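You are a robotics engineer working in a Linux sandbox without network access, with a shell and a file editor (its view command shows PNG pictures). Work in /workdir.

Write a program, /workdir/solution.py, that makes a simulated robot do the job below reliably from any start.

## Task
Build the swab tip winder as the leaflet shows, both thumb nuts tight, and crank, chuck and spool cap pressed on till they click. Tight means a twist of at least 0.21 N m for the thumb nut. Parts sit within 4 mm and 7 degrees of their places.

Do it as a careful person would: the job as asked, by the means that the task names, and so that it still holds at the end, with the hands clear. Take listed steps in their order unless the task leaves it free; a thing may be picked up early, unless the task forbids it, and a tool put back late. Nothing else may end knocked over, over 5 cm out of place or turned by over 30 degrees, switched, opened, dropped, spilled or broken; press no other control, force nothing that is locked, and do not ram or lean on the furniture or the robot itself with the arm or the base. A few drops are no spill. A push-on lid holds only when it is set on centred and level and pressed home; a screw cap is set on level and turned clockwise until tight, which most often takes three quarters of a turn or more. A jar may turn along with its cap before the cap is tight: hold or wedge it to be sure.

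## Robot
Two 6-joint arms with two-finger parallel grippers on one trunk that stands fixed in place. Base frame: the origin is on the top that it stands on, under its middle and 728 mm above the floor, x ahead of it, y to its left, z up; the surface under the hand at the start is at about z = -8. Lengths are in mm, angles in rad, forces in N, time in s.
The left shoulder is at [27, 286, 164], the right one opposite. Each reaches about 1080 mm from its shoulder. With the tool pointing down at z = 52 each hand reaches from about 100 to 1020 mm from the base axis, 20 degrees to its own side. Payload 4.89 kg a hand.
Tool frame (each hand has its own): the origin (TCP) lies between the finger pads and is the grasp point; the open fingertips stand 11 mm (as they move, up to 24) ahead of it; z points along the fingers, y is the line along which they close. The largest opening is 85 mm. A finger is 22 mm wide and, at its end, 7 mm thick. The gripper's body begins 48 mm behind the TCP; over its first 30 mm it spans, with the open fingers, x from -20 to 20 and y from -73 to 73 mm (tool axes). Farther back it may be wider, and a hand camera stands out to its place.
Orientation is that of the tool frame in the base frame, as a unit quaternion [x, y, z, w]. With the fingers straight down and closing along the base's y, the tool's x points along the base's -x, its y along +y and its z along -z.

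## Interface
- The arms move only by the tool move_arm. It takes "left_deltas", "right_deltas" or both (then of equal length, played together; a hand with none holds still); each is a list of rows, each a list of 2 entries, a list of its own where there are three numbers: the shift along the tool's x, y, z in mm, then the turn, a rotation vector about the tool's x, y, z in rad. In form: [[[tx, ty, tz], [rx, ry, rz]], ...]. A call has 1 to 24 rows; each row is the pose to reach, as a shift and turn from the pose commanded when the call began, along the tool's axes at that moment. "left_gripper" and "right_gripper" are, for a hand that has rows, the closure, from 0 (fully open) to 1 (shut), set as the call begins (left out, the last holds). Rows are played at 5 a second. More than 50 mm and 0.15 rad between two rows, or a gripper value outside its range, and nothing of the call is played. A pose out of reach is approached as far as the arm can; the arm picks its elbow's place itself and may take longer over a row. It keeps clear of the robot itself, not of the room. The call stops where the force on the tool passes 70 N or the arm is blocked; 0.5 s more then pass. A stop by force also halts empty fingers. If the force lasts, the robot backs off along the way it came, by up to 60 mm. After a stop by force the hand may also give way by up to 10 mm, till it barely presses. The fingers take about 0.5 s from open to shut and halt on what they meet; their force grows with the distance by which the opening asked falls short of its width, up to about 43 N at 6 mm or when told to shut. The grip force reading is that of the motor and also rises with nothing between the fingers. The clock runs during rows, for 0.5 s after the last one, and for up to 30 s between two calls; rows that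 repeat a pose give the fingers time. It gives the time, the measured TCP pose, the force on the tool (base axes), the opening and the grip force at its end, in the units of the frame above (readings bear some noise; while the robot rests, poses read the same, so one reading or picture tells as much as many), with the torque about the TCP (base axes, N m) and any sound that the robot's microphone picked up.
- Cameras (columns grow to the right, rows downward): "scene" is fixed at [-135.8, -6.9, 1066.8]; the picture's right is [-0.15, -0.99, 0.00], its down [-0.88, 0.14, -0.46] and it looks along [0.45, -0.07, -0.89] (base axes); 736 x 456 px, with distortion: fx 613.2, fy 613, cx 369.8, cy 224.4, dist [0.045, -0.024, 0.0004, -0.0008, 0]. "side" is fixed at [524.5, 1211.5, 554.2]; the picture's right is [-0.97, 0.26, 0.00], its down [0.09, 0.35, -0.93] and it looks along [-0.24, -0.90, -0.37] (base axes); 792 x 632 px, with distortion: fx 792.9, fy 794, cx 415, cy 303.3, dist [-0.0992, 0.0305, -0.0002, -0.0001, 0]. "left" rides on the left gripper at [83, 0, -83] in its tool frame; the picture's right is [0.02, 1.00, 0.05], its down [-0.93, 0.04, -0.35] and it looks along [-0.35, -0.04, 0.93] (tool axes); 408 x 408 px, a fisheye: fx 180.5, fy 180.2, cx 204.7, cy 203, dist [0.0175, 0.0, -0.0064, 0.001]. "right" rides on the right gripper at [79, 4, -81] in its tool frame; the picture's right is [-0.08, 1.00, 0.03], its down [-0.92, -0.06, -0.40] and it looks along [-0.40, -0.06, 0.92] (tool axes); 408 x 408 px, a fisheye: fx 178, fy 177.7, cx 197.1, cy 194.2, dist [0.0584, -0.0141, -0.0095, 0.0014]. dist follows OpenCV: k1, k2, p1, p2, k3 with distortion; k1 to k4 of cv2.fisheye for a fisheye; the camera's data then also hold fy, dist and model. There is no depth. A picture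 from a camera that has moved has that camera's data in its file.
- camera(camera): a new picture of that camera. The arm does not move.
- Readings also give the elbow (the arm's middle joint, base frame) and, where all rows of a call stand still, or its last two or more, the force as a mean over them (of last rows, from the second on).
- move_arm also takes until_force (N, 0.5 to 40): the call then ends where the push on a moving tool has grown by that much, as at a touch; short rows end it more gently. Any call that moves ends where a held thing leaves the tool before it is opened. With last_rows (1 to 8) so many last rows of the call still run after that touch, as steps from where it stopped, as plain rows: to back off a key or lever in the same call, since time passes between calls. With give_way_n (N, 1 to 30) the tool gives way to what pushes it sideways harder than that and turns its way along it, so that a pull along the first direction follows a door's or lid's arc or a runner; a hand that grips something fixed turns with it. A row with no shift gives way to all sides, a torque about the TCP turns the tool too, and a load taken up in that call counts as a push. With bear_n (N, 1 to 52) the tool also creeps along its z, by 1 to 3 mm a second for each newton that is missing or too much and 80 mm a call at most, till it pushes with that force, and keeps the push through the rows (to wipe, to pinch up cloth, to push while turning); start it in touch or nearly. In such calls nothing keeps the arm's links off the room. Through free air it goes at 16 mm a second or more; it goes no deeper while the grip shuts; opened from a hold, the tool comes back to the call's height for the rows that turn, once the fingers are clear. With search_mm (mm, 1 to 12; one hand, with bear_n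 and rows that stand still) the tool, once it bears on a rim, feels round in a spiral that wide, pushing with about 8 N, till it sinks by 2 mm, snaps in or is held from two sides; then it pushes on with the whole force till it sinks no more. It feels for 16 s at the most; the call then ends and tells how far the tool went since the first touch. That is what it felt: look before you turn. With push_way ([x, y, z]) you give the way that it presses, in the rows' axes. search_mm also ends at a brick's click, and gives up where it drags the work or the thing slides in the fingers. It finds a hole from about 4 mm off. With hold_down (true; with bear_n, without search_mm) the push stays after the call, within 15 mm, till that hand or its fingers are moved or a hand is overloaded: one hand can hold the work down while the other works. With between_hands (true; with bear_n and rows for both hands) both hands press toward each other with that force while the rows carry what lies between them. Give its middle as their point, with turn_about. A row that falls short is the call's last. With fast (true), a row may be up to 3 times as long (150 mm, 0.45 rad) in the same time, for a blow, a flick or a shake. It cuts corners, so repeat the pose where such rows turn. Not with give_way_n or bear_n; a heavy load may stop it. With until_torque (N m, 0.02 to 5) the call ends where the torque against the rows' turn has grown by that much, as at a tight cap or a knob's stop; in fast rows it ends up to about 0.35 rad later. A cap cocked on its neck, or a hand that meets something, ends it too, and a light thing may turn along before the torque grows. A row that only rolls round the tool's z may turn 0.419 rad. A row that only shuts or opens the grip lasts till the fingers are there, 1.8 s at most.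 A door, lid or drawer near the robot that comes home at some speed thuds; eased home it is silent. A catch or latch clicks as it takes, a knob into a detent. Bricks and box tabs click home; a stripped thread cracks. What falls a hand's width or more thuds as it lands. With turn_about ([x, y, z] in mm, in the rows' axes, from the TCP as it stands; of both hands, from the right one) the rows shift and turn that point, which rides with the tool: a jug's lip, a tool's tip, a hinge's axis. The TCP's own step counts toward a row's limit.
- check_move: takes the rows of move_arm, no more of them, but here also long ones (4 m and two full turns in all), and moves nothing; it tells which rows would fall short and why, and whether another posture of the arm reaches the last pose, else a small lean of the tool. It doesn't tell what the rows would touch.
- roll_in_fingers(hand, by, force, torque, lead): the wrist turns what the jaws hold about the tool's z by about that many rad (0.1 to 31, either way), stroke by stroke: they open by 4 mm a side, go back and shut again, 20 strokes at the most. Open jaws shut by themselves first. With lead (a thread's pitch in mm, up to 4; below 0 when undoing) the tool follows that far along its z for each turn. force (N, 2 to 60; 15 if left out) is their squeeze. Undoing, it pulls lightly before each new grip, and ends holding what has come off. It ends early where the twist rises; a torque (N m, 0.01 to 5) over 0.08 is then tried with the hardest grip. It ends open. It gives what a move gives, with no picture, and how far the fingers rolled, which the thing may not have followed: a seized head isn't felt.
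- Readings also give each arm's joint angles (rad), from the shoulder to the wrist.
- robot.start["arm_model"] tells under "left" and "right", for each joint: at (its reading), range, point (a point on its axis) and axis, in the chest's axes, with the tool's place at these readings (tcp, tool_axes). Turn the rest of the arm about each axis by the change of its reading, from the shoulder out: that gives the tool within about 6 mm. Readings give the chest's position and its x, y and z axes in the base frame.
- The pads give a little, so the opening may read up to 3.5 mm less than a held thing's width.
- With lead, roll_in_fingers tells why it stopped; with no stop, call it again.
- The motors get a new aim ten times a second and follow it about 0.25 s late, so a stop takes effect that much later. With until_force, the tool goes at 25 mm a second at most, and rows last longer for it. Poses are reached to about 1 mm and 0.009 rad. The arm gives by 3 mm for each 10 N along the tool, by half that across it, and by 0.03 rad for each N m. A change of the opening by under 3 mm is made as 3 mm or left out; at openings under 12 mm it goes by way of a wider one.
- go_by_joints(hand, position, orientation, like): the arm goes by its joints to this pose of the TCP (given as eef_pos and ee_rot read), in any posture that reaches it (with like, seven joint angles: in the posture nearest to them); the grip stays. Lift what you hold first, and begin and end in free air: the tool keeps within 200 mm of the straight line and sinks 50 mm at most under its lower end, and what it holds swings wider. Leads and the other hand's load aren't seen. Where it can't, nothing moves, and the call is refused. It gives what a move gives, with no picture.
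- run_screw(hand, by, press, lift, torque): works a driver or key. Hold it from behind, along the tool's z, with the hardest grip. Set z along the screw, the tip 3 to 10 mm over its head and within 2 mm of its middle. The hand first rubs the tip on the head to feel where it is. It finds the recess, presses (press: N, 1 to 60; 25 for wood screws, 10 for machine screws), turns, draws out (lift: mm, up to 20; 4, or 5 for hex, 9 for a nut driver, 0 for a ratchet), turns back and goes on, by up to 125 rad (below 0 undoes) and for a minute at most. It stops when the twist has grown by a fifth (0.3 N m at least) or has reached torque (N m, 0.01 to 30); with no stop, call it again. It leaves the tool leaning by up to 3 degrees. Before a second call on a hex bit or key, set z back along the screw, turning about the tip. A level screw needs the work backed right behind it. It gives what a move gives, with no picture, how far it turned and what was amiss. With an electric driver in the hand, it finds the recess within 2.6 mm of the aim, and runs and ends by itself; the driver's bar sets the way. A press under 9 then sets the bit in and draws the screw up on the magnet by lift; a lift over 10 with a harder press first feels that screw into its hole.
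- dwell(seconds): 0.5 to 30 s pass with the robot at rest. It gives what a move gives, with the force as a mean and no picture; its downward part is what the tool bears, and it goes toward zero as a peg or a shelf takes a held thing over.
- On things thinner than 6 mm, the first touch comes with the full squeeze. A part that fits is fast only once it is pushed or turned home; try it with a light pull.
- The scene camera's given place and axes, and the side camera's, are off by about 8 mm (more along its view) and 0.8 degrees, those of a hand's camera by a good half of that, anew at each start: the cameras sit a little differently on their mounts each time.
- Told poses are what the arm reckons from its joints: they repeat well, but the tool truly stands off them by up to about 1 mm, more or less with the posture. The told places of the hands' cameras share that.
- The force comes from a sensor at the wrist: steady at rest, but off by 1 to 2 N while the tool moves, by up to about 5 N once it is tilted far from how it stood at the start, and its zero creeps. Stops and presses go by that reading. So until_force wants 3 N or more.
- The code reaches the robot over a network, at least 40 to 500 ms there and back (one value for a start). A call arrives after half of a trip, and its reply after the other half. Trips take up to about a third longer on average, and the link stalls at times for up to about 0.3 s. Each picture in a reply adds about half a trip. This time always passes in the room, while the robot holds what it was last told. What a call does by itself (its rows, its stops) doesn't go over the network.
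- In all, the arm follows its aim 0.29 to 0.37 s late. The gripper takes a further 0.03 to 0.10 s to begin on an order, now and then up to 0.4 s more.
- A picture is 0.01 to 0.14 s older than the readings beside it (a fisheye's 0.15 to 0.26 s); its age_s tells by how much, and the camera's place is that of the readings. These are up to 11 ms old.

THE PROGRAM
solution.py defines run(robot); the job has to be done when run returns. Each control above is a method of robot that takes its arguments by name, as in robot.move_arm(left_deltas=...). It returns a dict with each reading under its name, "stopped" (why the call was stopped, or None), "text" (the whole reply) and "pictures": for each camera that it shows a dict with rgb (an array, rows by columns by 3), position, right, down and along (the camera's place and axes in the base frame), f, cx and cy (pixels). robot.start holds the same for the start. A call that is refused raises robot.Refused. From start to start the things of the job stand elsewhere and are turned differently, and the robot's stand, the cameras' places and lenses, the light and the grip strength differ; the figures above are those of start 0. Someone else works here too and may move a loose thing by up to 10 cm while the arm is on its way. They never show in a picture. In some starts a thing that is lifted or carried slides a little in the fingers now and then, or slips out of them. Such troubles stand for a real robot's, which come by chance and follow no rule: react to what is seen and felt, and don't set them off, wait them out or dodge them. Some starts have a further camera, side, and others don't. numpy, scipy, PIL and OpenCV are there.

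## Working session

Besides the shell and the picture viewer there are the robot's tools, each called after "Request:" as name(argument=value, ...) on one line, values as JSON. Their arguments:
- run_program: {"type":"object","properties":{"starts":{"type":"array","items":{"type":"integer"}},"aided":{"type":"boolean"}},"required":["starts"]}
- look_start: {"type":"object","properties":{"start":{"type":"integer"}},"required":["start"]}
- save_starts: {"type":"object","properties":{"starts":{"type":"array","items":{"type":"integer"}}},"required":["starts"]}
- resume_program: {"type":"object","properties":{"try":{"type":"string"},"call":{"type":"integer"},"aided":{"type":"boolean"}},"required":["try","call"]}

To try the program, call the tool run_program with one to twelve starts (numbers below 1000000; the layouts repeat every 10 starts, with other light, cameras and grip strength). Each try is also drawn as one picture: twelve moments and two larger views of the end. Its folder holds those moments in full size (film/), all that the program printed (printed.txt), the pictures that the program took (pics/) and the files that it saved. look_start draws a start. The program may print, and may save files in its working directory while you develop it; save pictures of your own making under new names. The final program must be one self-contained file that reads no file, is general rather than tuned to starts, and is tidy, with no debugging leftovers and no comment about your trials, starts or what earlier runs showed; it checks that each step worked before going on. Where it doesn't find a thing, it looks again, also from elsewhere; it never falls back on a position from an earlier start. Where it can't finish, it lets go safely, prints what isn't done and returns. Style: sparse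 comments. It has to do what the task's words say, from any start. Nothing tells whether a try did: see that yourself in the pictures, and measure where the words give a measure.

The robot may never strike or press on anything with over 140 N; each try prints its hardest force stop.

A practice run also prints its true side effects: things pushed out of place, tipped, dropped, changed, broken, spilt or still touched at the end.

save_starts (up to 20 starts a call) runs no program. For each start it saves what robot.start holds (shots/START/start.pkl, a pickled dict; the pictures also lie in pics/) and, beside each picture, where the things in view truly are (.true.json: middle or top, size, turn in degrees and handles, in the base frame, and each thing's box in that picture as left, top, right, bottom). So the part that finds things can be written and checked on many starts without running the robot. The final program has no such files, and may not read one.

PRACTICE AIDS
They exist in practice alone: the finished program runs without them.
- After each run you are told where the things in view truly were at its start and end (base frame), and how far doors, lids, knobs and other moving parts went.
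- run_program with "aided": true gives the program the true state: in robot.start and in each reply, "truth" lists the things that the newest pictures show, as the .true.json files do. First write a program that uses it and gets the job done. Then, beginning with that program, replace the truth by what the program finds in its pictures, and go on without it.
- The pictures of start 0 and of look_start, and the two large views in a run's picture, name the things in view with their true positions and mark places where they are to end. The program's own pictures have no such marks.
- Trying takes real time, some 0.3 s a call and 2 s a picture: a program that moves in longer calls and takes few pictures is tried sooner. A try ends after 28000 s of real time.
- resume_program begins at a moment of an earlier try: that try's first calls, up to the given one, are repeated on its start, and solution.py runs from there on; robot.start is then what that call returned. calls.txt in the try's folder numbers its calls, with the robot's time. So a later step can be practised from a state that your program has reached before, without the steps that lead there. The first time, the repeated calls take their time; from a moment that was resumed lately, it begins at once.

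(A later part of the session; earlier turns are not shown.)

View /workdir/tmp/a.png

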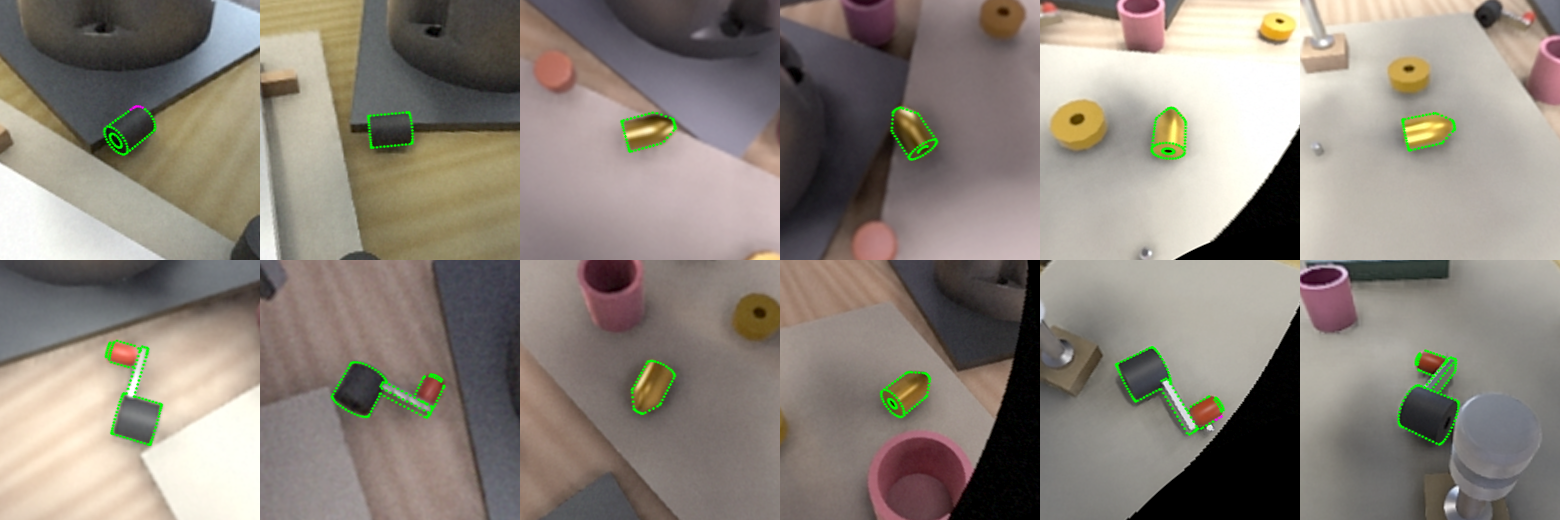

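```bash
cd /workdir/dev; ls -la . src; wc -l src/*; cat src/a_*.py src/b_*.py src/c_*.py
```

```text
.:
total 248
drwxr-xr-x 4 agent agent 4096 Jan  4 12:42 .
drwxr-xr-x 8 agent agent 4096 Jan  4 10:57 ..
-rw-r--r-- 1 agent agent 1163 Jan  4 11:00 crop.py
-rw-r--r-- 1 agent agent 1463 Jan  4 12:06 dbg.py
-rw-r--r-- 1 agent agent  771 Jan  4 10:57 e1.py
-rw-r--r-- 1 agent agent 1921 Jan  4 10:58 e2.py
-rw-r--r-- 1 agent agent 1205 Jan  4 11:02 e3.py
-rw-r--r-- 1 agent agent 1906 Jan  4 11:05 e4.py
-rw-r--r-- 1 agent agent 2725 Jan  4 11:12 e5.py
-rw-r--r-- 1 agent agent 7476 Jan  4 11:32 e6.py
-rw-r--r-- 1 agent agent 1855 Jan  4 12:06 e7.py
-rw-r--r-- 1 agent agent 1372 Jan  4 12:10 e8.py
-rw-r--r-- 1 agent agent  278 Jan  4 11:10 fix2r.pkl
-rw-r--r-- 1 agent agent 1443 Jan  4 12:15 g1.py
-rw-r--r-- 1 agent agent 1497 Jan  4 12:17 g2.py
-rw-r--r-- 1 agent agent 1091 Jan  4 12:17 g3.py
-rw-r--r-- 1 agent agent  795 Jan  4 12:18 g4.py
-rw-r--r-- 1 agent agent  819 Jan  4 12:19 g5.py
-rw-r--r-- 1 agent agent  534 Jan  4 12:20 g6.py
-rw-r--r-- 1 agent agent 1319 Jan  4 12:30 g7.py
-rw-r--r-- 1 agent agent  540 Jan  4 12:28 g8.py
-rw-r--r-- 1 agent agent  931 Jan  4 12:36 g9.py
drwxr-xr-x 2 agent agent 4096 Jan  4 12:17 gt
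-rw-r--r-- 1 agent agent 1540 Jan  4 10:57 lib0.py
-rw-r--r-- 1 agent agent 1096 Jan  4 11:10 m1.py
-rw-r--r-- 1 agent agent 3718 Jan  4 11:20 m2.py
-rw-r--r-- 1 agent agent 1478 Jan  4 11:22 m3.py
-rw-r--r-- 1 agent agent 3930 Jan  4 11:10 meas.py
-rw-r--r-- 1 agent agent  799 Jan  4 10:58 mont.py
-rw-r--r-- 1 agent agent 3629 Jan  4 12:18 off.py
-rw-r--r-- 1 agent agent 3639 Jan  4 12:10 p1.py
-rw-r--r-- 1 agent agent 4408 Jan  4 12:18 p2.py
-rw-r--r-- 1 agent agent 4176 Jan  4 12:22 p3.py
-rw-r--r-- 1 agent agent 9161 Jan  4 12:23 p4.py
-rw-r--r-- 1 agent agent 2971 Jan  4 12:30 p5.py
-rw-r--r-- 1 agent agent 2938 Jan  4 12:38 p6.py
drwxr-xr-x 2 agent agent 4096 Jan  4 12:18 src
-rw-r--r-- 1 agent agent  151 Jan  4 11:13 sub.py
-rw-r--r-- 1 agent agent  645 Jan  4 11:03 t1.py
-rw-r--r-- 1 agent agent  881 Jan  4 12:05 t10.py
-rw-r--r-- 1 agent agent  330 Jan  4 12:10 t11.py
-rw-r--r-- 1 agent agent  652 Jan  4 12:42 t12.py
-rw-r--r-- 1 agent agent 1391 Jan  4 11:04 t2.py
-rw-r--r-- 1 agent agent  537 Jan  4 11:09 t3.py
-rw-r--r-- 1 agent agent 2732 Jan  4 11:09 t4.py
-rw-r--r-- 1 agent agent  288 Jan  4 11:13 t5.py
-rw-r--r-- 1 agent agent  467 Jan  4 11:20 t6.py
-rw-r--r-- 1 agent agent  865 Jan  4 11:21 t7.py
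-rw-r--r-- 1 agent agent  663 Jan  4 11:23 t8.py
-rw-r--r-- 1 agent agent 1000 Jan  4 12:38 t9.py
-rw-r--r-- 1 agent agent  234 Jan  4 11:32 v1.py
-rw-r--r-- 1 agent agent  497 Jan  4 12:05 v2.py
-rw-r--r-- 1 agent agent  530 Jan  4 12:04 v3.py
-rw-r--r-- 1 agent agent  617 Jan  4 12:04 v4.py
-rw-r--r-- 1 agent agent  196 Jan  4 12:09 v5.py
-rw-r--r-- 1 agent agent  474 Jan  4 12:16 v6.py
-rw-r--r-- 1 agent agent  487 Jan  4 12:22 v7.py

src:
total 92
drwxr-xr-x 2 agent agent  4096 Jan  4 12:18 .
drwxr-xr-x 4 agent agent  4096 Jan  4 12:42 ..
-rw-r--r-- 1 agent agent  4655 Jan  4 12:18 a_geom.py
-rw-r--r-- 1 agent agent  5916 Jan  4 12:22 b_shape.py
-rw-r--r-- 1 agent agent  5398 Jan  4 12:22 c_kit.py
-rw-r--r-- 1 agent agent  8493 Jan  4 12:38 d_view.py
-rw-r--r-- 1 agent agent 12248 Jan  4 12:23 e_rig.py
-rw-r--r-- 1 agent agent 12178 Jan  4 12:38 f_bench.py
-rw-r--r-- 1 agent agent 13448 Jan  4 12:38 g_find.py
-rw-r--r-- 1 agent agent  6613 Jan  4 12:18 h_plan.py
  150 src/a_geom.py
  116 src/b_shape.py
   77 src/c_kit.py
  177 src/d_view.py
  244 src/e_rig.py
  217 src/f_bench.py
  231 src/g_find.py
  122 src/h_plan.py
 1334 total
"""Builds the swab tip winder with two arms and their hand cameras. Lengths are in mm, angles in rad."""
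import copy
import itertools
from functools import cached_property, lru_cache

import cv2
import numpy as np
from scipy import ndimage
from scipy.spatial.distance import cdist
from scipy.spatial.transform import Rotation

PI = np.pi
EX, EY, EZ = np.eye(3)
HANDS = ("left", "right")
OTHER = {"left": "right", "right": "left"}


class Failed(Exception):
    """A step did not work out."""


# ---------------------------------------------------------------- geometry

def unit(v):
    v = np.asarray(v, float)
    return v / np.maximum(np.linalg.norm(v, axis=-1, keepdims=True), 1e-9)


def norm(v):
    return np.linalg.norm(v, axis=-1)


def dot(a, b):
    return np.sum(a * b, -1)


def wrap(angle):
    return (angle + PI) % (2 * PI) - PI


def pose(shift=(0, 0, 0), turn=(0, 0, 0)):
    T = np.eye(4)
    T[:3, :3] = cv2.Rodrigues(np.asarray(turn, float))[0]
    T[:3, 3] = shift
    return T


def frame(origin, x, z):
    z = unit(z)
    y = unit(np.cross(z, x))
    T = np.zeros(y.shape[:-1] + (4, 4)) + np.eye(4)
    T[..., :3, :] = np.stack(np.broadcast_arrays(np.cross(y, z), y, z, origin), -1)
    return T


def inv(T):
    return np.linalg.inv(T)


def apply(T, points):
    if T.ndim == 3:
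        return points @ T[:, :3, :3].transpose(0, 2, 1) + T[:, None, :3, 3]
    return np.asarray(points, float) @ T[:3, :3].T + T[:3, 3]


def rotvec(T):
    return Rotation.from_matrix(T[:3, :3]).as_rotvec()


def raised(T, dz):
    return pose((0, 0, dz)) @ T


def turned(T, turn, about):
    return pose(about, turn) @ pose(-np.asarray(about)) @ T


def heading(v):
    return np.arctan2(v[..., 1], v[..., 0])


def level(yaw):
    return np.stack([np.cos(yaw), np.sin(yaw), np.zeros_like(yaw)], -1)


def angle(a, b):
    return np.arccos(np.clip(unit(a) @ unit(b), -1, 1))


def downward(point, yaw, lean=0.0):
    """Tool pose with the camera behind the point as seen along yaw; lean swings the fingers forward."""
    return frame(point, -level(yaw), -EZ) @ pose(turn=(0, -lean, 0))


def between(A, B, step=45.0, turn=0.13):
    D = inv(A) @ B
    w = rotvec(D)
    n = int(max(1, np.ceil(norm(D[:3, 3]) / step), np.ceil(norm(w) / turn)))
    return [A @ pose(D[:3, 3] * k / n, w * k / n) for k in range(1, n + 1)]


# ---------------------------------------------------------------- arm kinematics

MIRROR = {"left": np.array([1.0, -1, 1]), "right": np.ones(3)}
ARM_ROOT = np.array([60.0, -420, 164])
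JOINT_LOW = np.array([-2.9, -1.6, 0.12, -1.1, 0.3, -2.98])
JOINT_HIGH = np.array([2.9, 1.9, 2.82, 4.7, 2.85, 2.98])


def chain(q):
    """Joint centres and axes of the right arm for rows of joint angles."""
    q = np.atleast_2d(q)
    q0, q1, q2, q3, q4, q5 = q.T[:, :, None]
    ahead = np.cos(q0) * EX + np.sin(q0) * EY
    side = np.cos(q0) * EY - np.sin(q0) * EX
    elbow = ARM_ROOT + 425 * (np.sin(q1) * ahead + np.cos(q1) * EZ)
    wrist = elbow + 392 * (np.sin(q1 + q2) * ahead + np.cos(q1 + q2) * EZ)
    pitch = q1 + q2 - q3
    out = np.cos(pitch) * ahead - np.sin(pitch) * EZ
    z = np.cos(q4) * side - np.sin(q4) * (np.cos(pitch) * EZ + np.sin(pitch) * ahead)
    x = -np.cos(q5) * out - np.sin(q5) * np.cross(z, out)
    return side, elbow, wrist, out, x, z, wrist + 134 * side + 100 * out + 242 * z


def tool_pose(hand, q):
    x, z, tcp = (v.reshape(np.shape(q)[:-1] + (3,)) * MIRROR[hand] for v in chain(q)[4:])
    return frame(tcp, x, z)


def joints_for(hand, T):
    """Elbow-up joint angles for one tool pose or a stack of them; NaN where out of reach."""
    x, z, tcp = (np.asarray(T)[..., :3, k] * MIRROR[hand] for k in (0, 2, 3))
    r = tcp - 242 * z - ARM_ROOT
    with np.errstate(invalid="ignore"):
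        q0 = heading(r) - np.arcsin(134 / norm(r[..., :2]))
        ahead, side = level(q0), level(q0 + PI / 2)
        pitch = np.arctan2(-dot(z, ahead), -z[..., 2])
        out = np.cos(pitch)[..., None] * ahead - np.sin(pitch)[..., None] * EZ
        far, high = dot(r - 100 * out, ahead), (r - 100 * out)[..., 2]
        q2 = np.arccos((far ** 2 + high ** 2 - 425 ** 2 - 392 ** 2) / (2 * 425 * 392))
        q1 = np.arctan2(far, high) - np.arctan2(392 * np.sin(q2), 425 + 392 * np.cos(q2))
        q = np.stack([q0, q1, q2, q1 + q2 - pitch, np.arccos(dot(z, side)),
                      np.arctan2(-dot(x, np.cross(z, out)), -dot(x, out))], -1)
    return np.where(np.all((q > JOINT_LOW) & (q < JOINT_HIGH), -1, keepdims=True), q, np.nan)


def tip_reach(width):
    """How far the fingertips stand ahead of the TCP at an opening."""
    return np.sqrt(57.5 ** 2 - (width / 2 - 5.7) ** 2) - 33.0


# ---------------------------------------------------------------- shapes

def ring(r, z, count):
    a = (np.arange(count) + 0.5) * 2 * PI / count
    radial = np.column_stack([np.cos(a), np.sin(a), 0 * a])
    return r * radial + z * EZ, radial


class Lathe:
    """Solid of revolution; the profile lists (radius, height, and the colour where it changes) from the bottom."""

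    def __init__(self, *profile, at=(0, 0)):
        self.at = np.array([*at, 0.0])
        self.r, self.z = np.array([p[:2] for p in profile], float).T
        self.colours = list(itertools.accumulate((p[2] if len(p) > 2 else None for p in profile), lambda old, new: new or old))
        self.normals = unit(np.column_stack([np.diff(self.z), -np.diff(self.r)]))

    def contains(self, P, skin):
        P = P - self.at
        radius = np.interp(P[..., 2], self.z + 1e-6 * np.arange(len(self.z)), self.r, 0, 0)
        return np.hypot(P[..., 0], P[..., 1]) < radius - skin

    def creases(self):
        for k in range(1, len(self.r) - 1):
            points, radial = ring(self.r[k], self.z[k], int(14 + 2 * self.r[k]))
            faces = [n[0] * radial + n[1] * EZ for n in self.normals[k - 1:k + 1]]
            yield np.stack([points + self.at, np.cross(EZ, radial), *faces], 1)

    def outline(self, eye):
        eye = eye - self.at
        for k in np.flatnonzero(np.diff(self.z) > 2.5):
            (r0, r1), (z0, z1) = self.r[k:k + 2], self.z[k:k + 2]
            graze = (r0 + (r1 - r0) * (eye[2] - z0) / (z1 - z0)) / (np.hypot(eye[0], eye[1]) + 1e-6)
            for sign in (-1, 1) if abs(graze) < 0.95 else ():
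                radial = level(heading(eye) + sign * np.arccos(graze))
                along = (r1 - r0) * radial + (z1 - z0) * EZ
                points = self.at + r0 * radial + z0 * EZ + spread(int((z1 - z0) / 2))[:, None] * along
                yield np.stack([points, 0 * points + unit(along), 0 * points + radial], 1)

    def surface(self, pitch):
        for k, (n, colour) in enumerate(zip(self.normals, self.colours)):
            length = np.hypot(self.r[k + 1] - self.r[k], self.z[k + 1] - self.z[k])
            steps = spread(int(np.ceil(length / pitch)))
            for t in steps:
                r, z = (v[k] + t * (v[k + 1] - v[k]) for v in (self.r, self.z))
                points, radial = ring(r, z, int(np.ceil(2 * PI * r / pitch)) + 2)
                yield points + self.at, n[0] * radial + n[1] * EZ, 2 * PI * r * length / len(steps) / len(points), colour


class Box:
    """Cuboid with round holes (x, y, radius) in its top and bottom."""

    def __init__(self, low, high, colour, holes=()):
        self.mid, self.half = np.add(high, low) / 2, np.subtract(high, low) / 2
        self.colour, self.holes = colour, holes

    def contains(self, P, skin):
        return np.all(np.abs(P - self.mid) < self.half - skin, axis=-1)

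    def creases(self):
        for k, s, t in itertools.product(range(3), (-1, 1), (-1, 1)):
            along, a, b = np.roll(np.eye(3), -k, axis=0)
            steps = 2 * spread(int(2 + min(self.half[k] / 1.5, 30)))[:, None] - 1
            points = self.mid + self.half * (s * a + t * b + steps * along)
            yield np.stack(np.broadcast_arrays(points, along, s * a, t * b), 1)
        for (x, y, r), s in itertools.product(self.holes, (-1, 1)):
            points, radial = ring(r, self.mid[2] + s * self.half[2], int(14 + r))
            yield np.stack(np.broadcast_arrays(points + (x, y, 0), np.cross(EZ, radial), s * EZ, s * EZ), 1)

    def outline(self, eye):
        return ()

    def surface(self, pitch):
        for k, s in itertools.product(range(3), (-1, 1)):
            n, a, b = np.roll(np.eye(3), -k, axis=0)
            u, v = np.meshgrid(*(2 * spread(int(np.ceil(2 * self.half @ d / pitch))) - 1 for d in (a, b)))
            points = self.mid + self.half * (s * n + u.reshape(-1, 1) * a + v.reshape(-1, 1) * b)
            yield points, 0 * points + s * n, 4 * (self.half @ a) * (self.half @ b) / len(points), self.colour


def spread(count):
    return (np.arange(count) + 0.5) / count


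class Shape:
    def __init__(self, *solids, pitch=4.0):
        self.solids = solids
        self.creases = np.concatenate([c for s in solids for c in s.creases()])
        patches = [p for s in solids for p in s.surface(pitch)]
        self.points = np.concatenate([p[0] for p in patches])
        self.normals = np.concatenate([p[1] for p in patches])
        self.areas = np.concatenate([[p[2]] * len(p[0]) for p in patches])
        self.colours = np.concatenate([[p[3]] * len(p[0]) for p in patches])
        self.hull = np.concatenate([self.points, self.creases[:, 0]])
        self.middle = (self.hull.min(0) + self.hull.max(0)) / 2
        self.size = norm(self.hull - self.middle).max()

    def hidden(self, points, eye):
        rays = points[:, None] + unit(eye - points)[:, None] * np.geomspace(0.8, 70, 28)[:, None]
        return np.any([s.contains(rays, 0.25).any(1) for s in self.solids], axis=0)

    def edges(self, eye):
        """Points and tangents of the edges seen from the eye, and how much each can be trusted."""
        facing = np.einsum("nkj,nj->nk", self.creases[:, 2:], unit(eye - self.creases[:, 0]))
        flat = np.einsum("nj,nj->n", self.creases[:, 2], self.creases[:, 3])
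        border = (facing.min(1) < 0) & (facing.max(1) > 0)
        inner = (facing.min(1) > 0.3) * np.select([flat > 0.99, flat < 0.3, flat < 0.8], [1.0, 0.3, 0.15])
        lines = [o for s in self.solids for o in s.outline(eye)]
        edges = np.concatenate([self.creases[:, :3]] + lines)
        trust = np.concatenate([border + inner, np.ones(len(edges) - len(border))])
        trust = trust * norm(np.cross(edges[:, 1], unit(eye - edges[:, 0])))
        edges, trust = edges[trust > 0], trust[trust > 0]
        seen = ~self.hidden(edges[:, 0], eye)
        return edges[seen, 0], edges[seen, 1], trust[seen]



# ---------------------------------------------------------------- the kit
# Drawing sizes; the kit's scale is measured. The plate's frame lies in the middle of its top face.

def stack(*layers, at=(0, 0), foot=0.0):
    """Cylinders (radius, top height, colour) on top of each other."""
    profile = [(0, foot, layers[0][2])]
    for (r, top, colour), (r_next, _, colour_next) in zip(layers, layers[1:] + ((0, 0, None),)):
        profile += [(r, foot, colour), (r, top, colour_next if r_next > r else colour)]
        foot = top
    return Lathe(*profile, (0, foot), at=at)


def wheel(r, colour):
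    return Lathe((0, 0, "steel"), (4.9, 0), (4.9, 11, "yellow"), (11, 11), (11, 13, "black"), (r, 13), (r, 27), (r - 2, 28.7, colour),
                 (4.9, 28.7, "steel"), (4.9, 49.3), (3, 49.3), (3, 61), (0, 61))


def tilts(*degrees):
    return [np.array([np.sin(a), 0, np.cos(a)]) for a in np.radians(degrees)]


class Kind:
    """A sort of part: bands (half width, low, high, x) are where to grip it, rests which way is up when it lies about."""

    def __init__(self, name, tones, solids, bands, rests, is_round=True, ends_alike=False):
        self.name, self.tones, self.shape = name, tones.split(), Shape(*solids, pitch=2.5)
        self.bands, self.rests, self.is_round, self.ends_alike = bands, rests, is_round, ends_alike


PLATE = Shape(Box((-120, -65, -22), (120, 65, 0), "green",
                  [(-45, -25, 5.3), (40, -25, 5.3), (25, 36, 5.3), (85, 34, 18.6)]), pitch=2)
POSTS = Shape(stack((4, 46, "steel"), at=(-95, -25)), stack((4, 46, "steel"), at=(85, -25)), stack((5, 21, "steel"), at=(5, -25)),
              stack((4.8, 44, "steel"), (3, 54, "steel"), at=(-50, 36)), pitch=2)
BOARD_LOW, BOARD_HIGH = np.array([-385.0, -95, -34]), np.array([395.0, 185, -22])
HOLDERS = Shape(*(Box((x - 16, y - 16, -22), (x + 16, y + 16, -8), "wood") for x, y in ((-270, -45), (-190, -40), (335, 45))),
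                *(Box((-364, y - 5, -22), (-316, y + 5, -10), "wood") for y in (-25, 115)),
                *(stack((r, -8, "steel"), at=(x, y), foot=-22) for x, y, r in ((-270, 85, 4), (-270, 25, 4), (-195, 45, 4), (240, 45, 2))),
                pitch=2)

RED = Kind("large red wheel", "red black", [wheel(28, "red")], [(28, 13, 27, 0), (4.9, 30, 49.3, 0)], tilts(0, 29.5, 126))
BLUE = Kind("small blue wheel", "blue black", [wheel(13, "blue")], [(13, 13, 27, 0), (4.9, 30, 49.3, 0)], tilts(0, 90, 106.5))
IDLER = Kind("yellow idler wheel", "yellow",
             [Lathe((0, 0, "hole"), (5.3, 0, "yellow"), (20, 0), (21.5, 1.5), (21.5, 14.5), (20, 16), (5.3, 16, "hole"), (0, 16))],
             [(21.5, 1, 15, 0)], tilts(0, 90), ends_alike=True)
SLEEVE = Kind("spacer sleeve", "black", [Lathe((0, 0, "black"), (4.4, 0), (8.8, 0), (8.8, 22), (4.4, 22), (0, 22))],
              [(8.8, 0, 22, 0)], tilts(0, 90), ends_alike=True)
BRIDGE = Kind("bridge bar", "", [Box((-104, -14, 0), (104, 14, 6), "steel", [(-90, 0, 4.6), (-40, 0, 5.7), (45, 0, 5.7), (90, 0, 4.6)])],
              [(14, 0, 6, 0)], [EZ], is_round=False, ends_alike=True)
NUT = Kind("thumb nut", "yellow", [Lathe((0, 0, "hole"), (4.2, 0, "yellow"), (8, 0), (8, 4), (14.7, 4), (14.7, 14), (4.2, 14, "hole"), (0, 14))],
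           [(14.6, 4, 14, 0)], tilts(0, 31, 90, 180))
CUP = Kind("wetting cup", "pink", [Lathe((0, 0, "pink"), (18, 0), (18, 36), (14.7, 36, "hole"), (0, 36))],
           [(18, 0, 36, 0)], tilts(0, 90, 180))
POST = Kind("guide post", "", [stack((4.9, 11, "steel"), (9, 14, "steel"), (4.9, 51, "steel"), (9, 59.5, "white"), (6.5, 64, "white"),
                                     (9, 72.5, "white"))],
            [(9, 51, 72.5, 0), (4.9, 17, 50, 0)], tilts(0, 90, 180))
SPOOL = Kind("cotton spool", "purple",
             [Lathe((0, 0, "hole"), (5.5, 0, "purple"), (23.6, 0), (23.6, 3), (21.5, 3, "white"), (21.5, 39, "purple"), (23.6, 39),
                    (23.6, 42), (5.5, 42, "hole"), (0, 42))],
             [(23.6, 0, 42, 0)], tilts(0, 90), ends_alike=True)
CHUCK = Kind("brass chuck", "yellow", [Lathe((0, 0, "black"), (3.1, 0, "yellow"), (9, 0), (9, 19), (3, 28), (0, 28))],
             [(9, 0, 19, 0)], tilts(0, 90))
CRANK = Kind("hand crank", "red black",
             [Lathe((0, 0, "black"), (3.1, 0), (11.8, 0), (11.8, 22), (0, 22)), Box((10, -5, 16.3), (42, 5, 20.5), "steel"),
              Lathe((0, 20.5, "red"), (5, 20.5), (6.6, 23.5), (6.6, 36.5), (4.5, 39), (0, 39), at=(36.2, 0))],
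             [(11.8, 0, 22, 0), (6.4, 21, 38, 36.2)], tilts(0, -28, 158) + [unit((-0.15, side, 0)) for side in (-1, 1)], is_round=False)
CAP = Kind("orange spool cap", "orange", [Lathe((0, 0, "black"), (3.1, 0, "orange"), (11, 0), (11, 13), (9.3, 15), (0, 15))],
           [(11, 0, 14, 0)], tilts(0, 90, 180))

# The leaflet's steps: part, seat of its foot on the plate, height of its foot where it meets its pin or hole, fit.
STEPS = [(BLUE, (40, -25, -11), 0, "slide"), (IDLER, (5, -25, 1), 21, "slide"), (RED, (-45, -25, -11), 0, "slide"),
         (SLEEVE, (-95, -25, 0), 46, "slide"), (SLEEVE, (85, -25, 0), 46, "slide"),
         (BRIDGE, (-5, -25, 22), 50, "slide"),
         (NUT, (-95, -25, 28), 46, "screw"), (NUT, (85, -25, 28), 46, "screw"),
         (CUP, (85, 34, -11), 0, "slide"), (POST, (25, 36, -11), 0, "slide"), (SPOOL, (-50, 36, 0), 54, "slide"),
         (CHUCK, (40, -25, 40), 50, "click"), (CRANK, (-45, -25, 40), 50, "click"), (CAP, (-50, 36, 45), 54, "click")]
```

```bash
cd /workdir/dev; cat src/d_*.py src/e_*.py
```

```text
# ---------------------------------------------------------------- pictures

def hand_blocks(width):
    """Corners of the convex blocks that make up the gripper, in the tool frame."""
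    tip, y = tip_reach(width), width / 2
    outlines = [(11.0, [(y, tip), (y + 7.5, tip), (y + 14, tip - 38), (y, tip - 38)]),
                (14.0, [(y + 1, tip - 37), (y + 16, tip - 37), (y + 32, tip - 49), (y + 30, tip - 57), (y + 3, tip - 51)]),
                (20.0, [(y + 1, tip - 43), (y + 30, tip - 54), (min(74, y + 54), -74), (66, -95), (8, -85)])]
    blocks = [[(sx * x, sy * a, b) for a, b in outline for sx in (-1, 1)] for x, outline in outlines for sy in (-1, 1)]
    palm = list(itertools.product((-20, 20), (-38, 38), [-60])) + list(itertools.product((-38, 38), (-42, 42), [-72, -140]))
    return [np.array(b, float) for b in blocks + [palm]]


def wire(corners, count):
    a, b = np.triu_indices(len(corners), 1)
    return np.linspace(corners[a], corners[b], count).reshape(-1, 3)


class Mount:
    """Where a hand camera is told to sit on the tool, and the measured correction to that."""

    def __init__(self, told):
        self.told, self.count, self.fix = told, 1, np.eye(4)

    def note(self, told):
        self.count += 1
        change = inv(self.told) @ told
        self.told = self.told @ pose(change[:3, 3] / self.count, rotvec(change) / self.count)


def camera_frame(picture):
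    return frame(picture["position"], picture["right"], picture["along"])


# Middle and half range of each hue against the board, in the plane of log(red / green) and log(yellow / blue).
HUES = {"yellow": (1.39, 0.38), "orange": (0.93, 0.37), "red": (0.42, 0.42), "pink": (-0.05, 0.47), "purple": (-0.9, 0.42),
        "blue": (-1.95, 0.42)}
TONES = [*HUES, "black"]


def chroma(image):
    r, g, b = np.moveaxis(2 * np.log(image + 1e-3), -1, 0)
    return r - g + 1j * ((r + g) / 2 - b)


def blur(image, sigma):
    return cv2.GaussianBlur(image.astype(np.float32), (0, 0), sigma)


class View:
    """One picture of a hand's fisheye camera."""

    def __init__(self, picture, hand, mount, width):
        self.hand, self.mount, self.rgb = hand, mount, np.ascontiguousarray(picture["rgb"], np.uint8)
        self.told = camera_frame(picture)
        self.tool = self.told @ inv(mount.told)
        self.focal = np.array([picture["f"], picture.get("fy", picture["f"])])
        self.centre = np.array([picture["cx"], picture["cy"]])
        self.dist = picture["dist"]
        self.image = 22 * np.sqrt(blur(self.rgb, 0.7) + 12)
        rows, columns = self.rgb.shape[:2]
        self.free = np.zeros((rows, columns), np.float32)
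        cv2.circle(self.free, tuple(int(c) for c in self.centre), min(rows, columns) // 2 - 5, 1, -1)
        self.free[[0, 1, 2, -3, -2, -1]] = self.free[:, [0, 1, 2, -3, -2, -1]] = 0
        for block in hand_blocks(width):
            self.cover(apply(self.tool, wire(block, 5)))

    @property
    def frame(self):
        return self.told @ self.mount.fix

    @property
    def eye(self):
        return self.frame[:3, 3]

    def project(self, points, nudge=np.eye(4)):
        P = apply(inv(self.frame @ nudge), points)
        r = np.hypot(P[..., 0], P[..., 1]) + 1e-9
        off = np.minimum(np.arctan2(r, P[..., 2]), 1.45)
        bent = off * np.polyval([*self.dist[3::-1], 1], off * off)
        return P[..., :2] * (bent / r)[..., None] * self.focal + self.centre

    def cover(self, points):
        """Marks the picture as hidden behind a convex body."""
        outline = cv2.convexHull(self.project(points).round().astype(np.int32))
        cv2.fillConvexPoly(self.free, outline, 0)
        cv2.polylines(self.free, [outline], True, 0, 5)

    @cached_property
    def tones(self):
        """How much each pixel looks like each of the kit's colours, from 0 (not at all) to 200."""
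        tint, table = chroma(self.image) - self.mount.board, self.mount.table - self.mount.board
        vivid = (np.abs(tint - table * np.clip((tint / table).real, -0.1 / abs(table), 1.1)) - 0.17) / 0.08
        layers = [np.minimum(vivid, (half - np.abs(np.angle(tint) - hue)) / 0.1) for hue, half in HUES.values()]
        light = self.image.max(2) ** 2
        around = (blur(light * self.free, 28) + 1) / (blur(self.free, 28) + 1e-4)
        glare = (self.rgb[..., 0] > 245) & (light > 1.4 * around)
        layers = [np.where(glare, np.maximum(layer, -0.2), layer) for layer in layers]
        layers.append(np.minimum((np.log(around / light) - 0.6) / 0.25, 1 - vivid))
        return (100 * np.clip(np.dstack(layers) + 1, 0, 2)).astype(np.uint8)

    def without(self, points):
        """The same picture with these points of other things blanked out."""
        twin, marks = copy.copy(self), np.ones_like(self.free)
        columns, rows = np.clip(self.project(points).round().astype(int), 0, np.subtract(marks.shape[::-1], 1)).T
        marks[rows, columns] = 0
        twin.tones, twin.free = self.tones, self.free * cv2.erode(marks, np.ones((5, 5)))
        return twin


def sample(image, pixels, how=cv2.INTER_LINEAR):
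    count = pixels.size // 2
    rows = np.zeros((count // 64 + 1, 64, 2), np.float32)
    rows.reshape(-1, 2)[:count] = pixels.reshape(-1, 2)
    return cv2.remap(image, rows, None, how).reshape(len(rows) * 64, -1)[:count].reshape(pixels.shape[:-1] + image.shape[2:])


def match_edges(view, points, tangents, reach):
    """Looks across each projected edge point for the colour step; gives pixels, normals, offsets and weights."""
    pixels = view.project(points)
    along = unit(view.project(points + 0.3 * tangents) - pixels)
    across = np.column_stack([-along[:, 1], along[:, 0]])
    steps = np.arange(-reach - 1, reach + 1.01, 0.25)
    profile = sample(view.image, pixels[:, None] + steps[:, None] * across[:, None], cv2.INTER_CUBIC)
    slope, steps = norm(profile[:, 6:] - profile[:, :-6]), steps[4:-4]
    before, at, after = slope[:, :-2], slope[:, 1:-1], slope[:, 2:]
    score = (at > before) * (at >= after) * at * np.exp(-0.5 * (steps / reach) ** 2)
    best = np.arange(len(points)), score.argmax(1)
    bend = np.maximum(2 * at[best] - before[best] - after[best], 1e-3)
    offset = steps[best[1]] + 0.125 * np.clip((after[best] - before[best]) / bend, -1, 1)
    free = sample(view.free, pixels) > 0.99
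    return pixels, across, offset, np.clip((score[best] - 4) / 22, 0, 1) * free, free


def scaled(T, scale):
    return T @ np.diag([scale, scale, scale, 1])


def fit_edges(views, shape, T, scale, slack, reaches=(5, 3.5, 2.5, 2, 1.5), mount=None, axes=np.eye(3)):
    """Refines a pose by its edges; slack gives the leeway of shift, turn (both along axes) and relative size.

    With a mount, the camera's place on the tool is refined too. Returns pose, scale and the share of edges found.
    """
    slack = np.array([*slack] + ([5, 5, 5, 0.015, 0.015, 0.015] if mount else []))
    used = np.flatnonzero(slack)
    total, share = np.zeros(len(used)), 0.0

    def stepped(x):
        step = np.zeros(13)
        step[used] = x * slack[used]
        middle, size = apply(T, scale * shape.middle), scale * (1 + step[6])
        moved = pose(axes @ step[:3]) @ turned(T, axes @ step[3:6], middle) @ pose((scale - size) * shape.middle)
        return moved, size, pose(step[7:10], step[10:])

    for reach in reaches:
        rows, wanted = [], 1e-9
        trials = [stepped(1e-3 * e) for e in np.eye(len(used))]
        for view in views:
            points, tangents, trust = shape.edges(apply(inv(scaled(T, scale)), view.eye))
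            pixels, across, offset, weight, free = match_edges(view, apply(T, scale * points), tangents @ T[:3, :3].T, reach)
            slopes = [1e3 * np.sum((view.project(apply(M, s * points), nudge) - pixels) * across, 1) for M, s, nudge in trials]
            rows.append(np.column_stack([offset, weight * trust, *slopes]))
            wanted += trust @ free
        rows = np.concatenate(rows)
        offset, weight, J = rows[:, 0], rows[:, 1], rows[:, 2:]
        x = np.zeros(len(used))
        for width in np.geomspace(reach, max(reach / 3.5, 0.6), 6):
            w = weight / (1 + ((offset - J @ x) / width) ** 2) ** 2
            x = np.linalg.solve(J.T @ (J * w[:, None]) + np.eye(len(x)), J.T @ (w * offset) - total)
        total += x
        T, scale, nudge = stepped(x)
        if mount:
            mount.fix = mount.fix @ nudge
        share = weight @ np.exp(-0.5 * ((offset - J @ x) / 0.7) ** 2) / wanted
    return T, scale, share


# ---------------------------------------------------------------- keeping clear

def beads(a, b, radius, count):
    centres = np.moveaxis(np.linspace(a, b, count), 0, -2)
    return np.concatenate([centres, np.full(centres.shape[:-1] + (1,), radius)], -1)


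def arm_balls(hand, Q, width=85.0):
    """Balls (x, y, z, radius) round the upper arm, forearm, wrist and hand, with the robot's own margins."""
    side, elbow, wrist, out, x, z, tcp = chain(Q)
    y, tip = np.cross(z, x), tcp + (tip_reach(width) - 6) * z
    knuckle, finger = (min(57, 40 + width / 4)) * y, (width / 2 + 5) * y
    groups = [[beads(ARM_ROOT + 70 * side, ARM_ROOT + 146 * side, 79, 3),
               beads(ARM_ROOT + 138 * side, elbow + 138 * side, 56, 10),
               beads(elbow + 27 * side, elbow + 147 * side, 85, 3)],
              [beads(elbow + 7 * side, wrist + 7 * side, 48, 9)],
              [beads(wrist - 11 * side, wrist + 127 * side, 53, 4),
               beads(wrist + 134 * side, wrist + 134 * side + 111 * out, 47, 4)],
              [beads(tcp - 262 * z, tcp - 110 * z, 46, 6),
               beads(tcp - 100 * z + 60 * x, tcp - 94 * z + 87 * x, 18, 2),
               beads(tcp - 100 * z - 27 * x, tcp - 81 * z - 25 * x, 33, 2),
               beads(tcp - 52 * z - knuckle, tcp - 52 * z + knuckle, 25, 5),
               beads(tip - finger, tip + finger, 10, 2)]]
    return [np.concatenate(g, 1) * np.append(MIRROR[hand], 1) for g in groups]


TRUNK = np.concatenate([beads((60, y, 23), (60, y, 23), 102, 1) for y in (-420, 420)]
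                       + [beads((60, y, 64), (60, y, 195), 74, 5) for y in (-420, 420)]
                       + [beads((0, 0, 0), (0, 0, 35), 54, 2), beads((48, 0, 85), (-110, 0, 85), 20, 8),
                          beads((-20, 0, 100), (-160, 0, 750), 29, 26), beads((-110, -40, 860), (-110, 40, 860), 90, 2)])


def ball_gap(moving, fixed):
    gaps = cdist(moving[..., :3].reshape(-1, 3), fixed[:, :3]) - fixed[:, 3]
    return (gaps.min(1).reshape(moving.shape[:2]) - moving[..., 3]).min(1)


@lru_cache(maxsize=None)
def hand_points(width):
    """Points all over the fingers, the camera and the box opposite to it, in the tool frame."""
    blocks = hand_blocks(width)
    boxes = [np.array(list(itertools.product(*sides)), float)
             for sides in (((64, 104), (-22, 22), (-112, -74)), ((-58, -30), (-24, 24), (-120, -76)))]
    points = np.concatenate([wire(b, 9 if k < 2 else 4) for k, b in enumerate(blocks + boxes)])
    return np.unique(points.round(), axis=0)


class Relief:
    """Height map of whatever stands on the table."""
    LOW, CELL, SIZE = np.array([-250.0, -800]), 2.0, (520, 800)

    def __init__(self, heights):
        self.heights, self.grown = heights, {}

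    @classmethod
    def cells(cls, points):
        index = np.clip(((points[..., :2] - cls.LOW) / cls.CELL).round().astype(int), 0, np.subtract(cls.SIZE, 1))
        return index[..., 0], index[..., 1]

    @classmethod
    def grid(cls, z=0.0):
        x, y = np.indices(cls.SIZE) * cls.CELL + cls.LOW[:, None, None]
        return np.stack([x, y, z + 0 * x], -1)

    def plus(self, clouds):
        heights = np.full(self.SIZE, -99, np.float32)
        for points in clouds:
            np.maximum.at(heights, self.cells(points), points[:, 2].astype(np.float32))
        return Relief(np.maximum(self.heights, cv2.morphologyEx(heights, cv2.MORPH_CLOSE, np.ones((3, 3)))))

    def at(self, points, margin=0):
        """The greatest height within the margin round each point; with a negative margin, the least."""
        if margin not in self.grown:
            disc = cv2.getStructuringElement(cv2.MORPH_ELLIPSE if margin < 20 else cv2.MORPH_RECT, (2 * int(abs(margin) / self.CELL) + 1,) * 2)
            self.grown[margin] = (cv2.dilate if margin > 0 else cv2.erode)(self.heights, disc)
        return self.grown[margin][self.cells(np.asarray(points))]

    def gap(self, points, margin=0):
        return (points[..., 2] - self.at(points, margin)).min(-1)


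# ---------------------------------------------------------------- the robot

class Rig:
    """Readings, pictures and collision-free moves."""

    def __init__(self, robot):
        self.robot, self.now = robot, dict(robot.start)
        self.mounts = {h: Mount(inv(self.tool(h)) @ camera_frame(robot.start["pictures"][h])) for h in HANDS}
        self.bench = None
        self.random = np.random.default_rng(0)

    def tool(self, hand):
        return pose(self.now[hand + "_eef_pos"], Rotation.from_quat(self.now[hand + "_ee_rot"]).as_rotvec())

    def joints(self, hand):
        return np.delete(self.now[hand + "_joint angles"], 2)

    def width(self, hand):
        return float(np.clip(self.now[hand + "_grip_width"], 0, 85))

    def force(self, hand):
        return np.array(self.now[hand + "_force"])

    def call(self, name, **arguments):
        try:
            reply = getattr(self.robot, name)(**arguments)
        except self.robot.Refused as refusal:
            raise Failed(f"{name} was refused: {refusal}") from refusal
        self.now.update(reply)
        return reply

    def look(self, hand):
        picture = self.call("camera", camera=hand)["pictures"][hand]
        self.mounts[hand].note(inv(self.tool(hand)) @ camera_frame(picture))
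        view = View(picture, hand, self.mounts[hand], self.width(hand))
        balls = [TRUNK, self.balls(OTHER[hand]), arm_balls(hand, self.joints(hand))[0][0]]
        for *centre, radius in np.concatenate(balls):
            sight = centre - view.eye
            if angle(sight, view.frame[:3, 2]) < 1.15 + np.arctan2(radius, norm(sight)):
                size = np.tan(np.arcsin(min(0.9, 0.88 * radius / norm(sight)))) * norm(sight)
                view.cover(apply(frame(centre, (0.3, 0.5, 0.8), sight), ring(size, 0, 16)[0]))
        return view

    def balls(self, hand, q=None):
        return np.concatenate(arm_balls(hand, self.joints(hand) if q is None else q), 1)[0]

    @staticmethod
    def rows(start, poses):
        return [[D[:3, 3].tolist(), rotvec(D).tolist()] for D in inv(start) @ np.array(poses)]

    def play(self, hand, poses, width=None, **options):
        start = self.tool(hand)
        if width is not None:
            options[hand + "_gripper"] = float(np.clip(1 - width / 85, 0, 1))
        for k in range(0, len(poses), 22):
            reply = self.call("move_arm", **{hand + "_deltas": self.rows(start, poses[k:k + 22])}, **options)
            start = poses[k:k + 22][-1]
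            if reply["stopped"] or "out of reach" in reply["text"]:
                break
        return reply

    def line(self, hand, goal, step=45.0, hold=1, **options):
        return self.play(hand, between(self.tool(hand), goal, step) + [goal] * hold, **options)

    def grip(self, hand, width):
        return self.play(hand, [self.tool(hand)] * 2, width=width)

    def room_gap(self, balls):
        """Distance from the walls, the shelves and the leaflet's corner behind the board."""
        if self.bench is None:
            return np.full(balls.shape[:-1], np.inf)
        x, y, z = np.moveaxis(apply(inv(self.bench), balls[..., :3]), -1, 0)
        leaflet = np.maximum(0.9 * (205 - y) + 0.42 * z, np.maximum(130 - x, z - 250))
        clutter = np.maximum(225 - y, z - 110)
        shelves = np.maximum(200 - y, 640 - z)
        return np.minimum.reduce([628 - x, 440 - y, leaflet, clutter, shelves, 700 - balls[..., 1], balls[..., 0] + 330]) \
            - 0.85 * balls[..., 3]

    def arm_gap(self, hand, Q, other=None, width=85.0):
        """Least clearance of the arm from the robot and the room, for rows of joint angles."""
        upper, fore, wrist, tool = arm_balls(hand, Q, width)
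        whole = np.concatenate([upper, fore, wrist, tool], 1)
        own, outer = np.concatenate([upper, fore[:, :-1]], 1)[:, :, None], tool[:, None, 1:]
        gaps = [self.room_gap(whole).min(1), ball_gap(whole[:, 6:], TRUNK),
                (norm(own[..., :3] - outer[..., :3]) - own[..., 3] - outer[..., 3]).min((1, 2)),
                (wrist[..., 2] - 130).min(1)]
        if other is not None:
            gaps.append(ball_gap(whole, other))
        return np.min(gaps, 0)

    def route(self, hand, start, goal, cargo, relief, tries):
        """Joint angles along a clear way between two sets of them, or None; detours grow as two random trees."""
        other, width = self.balls(OTHER[hand]), self.width(hand)
        needed = min(10.0, self.arm_gap(hand, [start, goal], other, width).min() - 1)

        def steps(a, b):
            return np.linspace(a, b, 2 + int(np.abs(b - a).max() / 0.04))

        def clear(a, b):
            Q = steps(a, b)
            poses = tool_pose(hand, Q)
            return (poses[:, 2, 2].max() < -0.2 and self.arm_gap(hand, Q, other, width).min() >= needed
                    and relief.gap(apply(poses, cargo), 16).min() > 10)

        if clear(start, goal):
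            return [start, goal]
        trees = [[start]], [[goal]]
        for k in range(tries):
            via = (start + goal) / 2 + self.random.normal(size=6) * (0.2 + 0.9 * k / tries) * [1, 0.7, 1, 0.3, 0.3, 0.8]
            via[3] += (via - (start + goal) / 2)[1:3].sum()
            way = min(trees[k % 2], key=lambda w: norm(w[-1] - via))
            via = np.clip(way[-1] + (via - way[-1]) * min(1, 0.6 / norm(via - way[-1])), JOINT_LOW + 0.05, JOINT_HIGH - 0.05)
            if clear(way[-1], via):
                trees[k % 2].append(way + [via])
                rest = min(trees[1 - k % 2], key=lambda w: norm(w[-1] - via))
                if clear(via, rest[-1]):
                    way, short = (way + [via] + rest[::-1])[::1 - 2 * (k % 2)], [start]
                    while len(way) > 1:
                        way = way[next(n for n in range(len(way) - 1, 0, -1) if n == 1 or clear(way[0], way[n])):]
                        short.append(way[0])
                    return short
        return None

    def travel(self, hand, goal, relief, load=(), width=None):
        """Goes up, across and down to the goal, with the hand and its load clear of everything."""
        start, other = self.tool(hand), self.balls(OTHER[hand])
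        widths = {round(self.width(hand)), round(self.width(hand) if width is None else width)}
        cargo = sparse(np.concatenate([hand_points(w) for w in widths] + [np.reshape(load, (-1, 3))]), 9)
        for floor, tries in ((30, 0), (55, 0), (75, 0), (100, 0), (130, 0), (170, 0), (80, 150), (0, 600)):
            ends = [raised(T, max(0, 14 - relief.gap(apply(T, cargo), 16), floor - apply(T, cargo)[:, 2].min())) for T in (start, goal)]
            up, down = between(start, ends[0]), between(ends[1], goal)
            Q = joints_for(hand, ends + up + down + [start])
            if np.isnan(Q[:-1]).any():
                continue
            gaps = self.arm_gap(hand, np.vstack([Q[:-1], self.joints(hand)]), other, self.width(hand))
            way = gaps.min() > min(5, gaps[-2:].min() - 2) and self.route(hand, Q[0], Q[1], cargo, relief, tries)
            if not way:
                continue
            rows = up + ends[:1] if ends[0][2, 3] > start[2, 3] + 1 else []
            for a, b in zip(way, way[1:]):
                rows += thin(tool_pose(hand, np.linspace(a, b, 2 + int(np.abs(b - a).max() / 0.01)))) + [tool_pose(hand, b)]
            rows += ends[1:] + down + [goal] if ends[1][2, 3] > goal[2, 3] + 1 else []
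            reply = self.play(hand, rows, width=width)
            if reply["stopped"] or norm(self.tool(hand)[:3, 3] - goal[:3, 3]) > 7:
                raise Failed(f"the {hand} hand did not get through")
            return
        raise Failed(f"no clear way for the {hand} hand")


def sparse(points, cell):
    """One point of each cell, the foremost along z."""
    points = points[np.argsort(-points[:, 2])]
    return points[np.unique((points / cell).round(), axis=0, return_index=True)[1]]


def thin(poses):
    """Keeps as few poses of a dense path as the rows of a move allow."""
    kept = [poses[0]]
    for T, following in zip(poses[1:], poses[2:]):
        if norm((following - kept[-1])[:3, 3]) > 46 or np.sum((following * kept[-1])[:3, :3]) < 1 + 2 * np.cos(0.135):
            kept.append(T)
    return kept[1:] + [poses[-1]]
```

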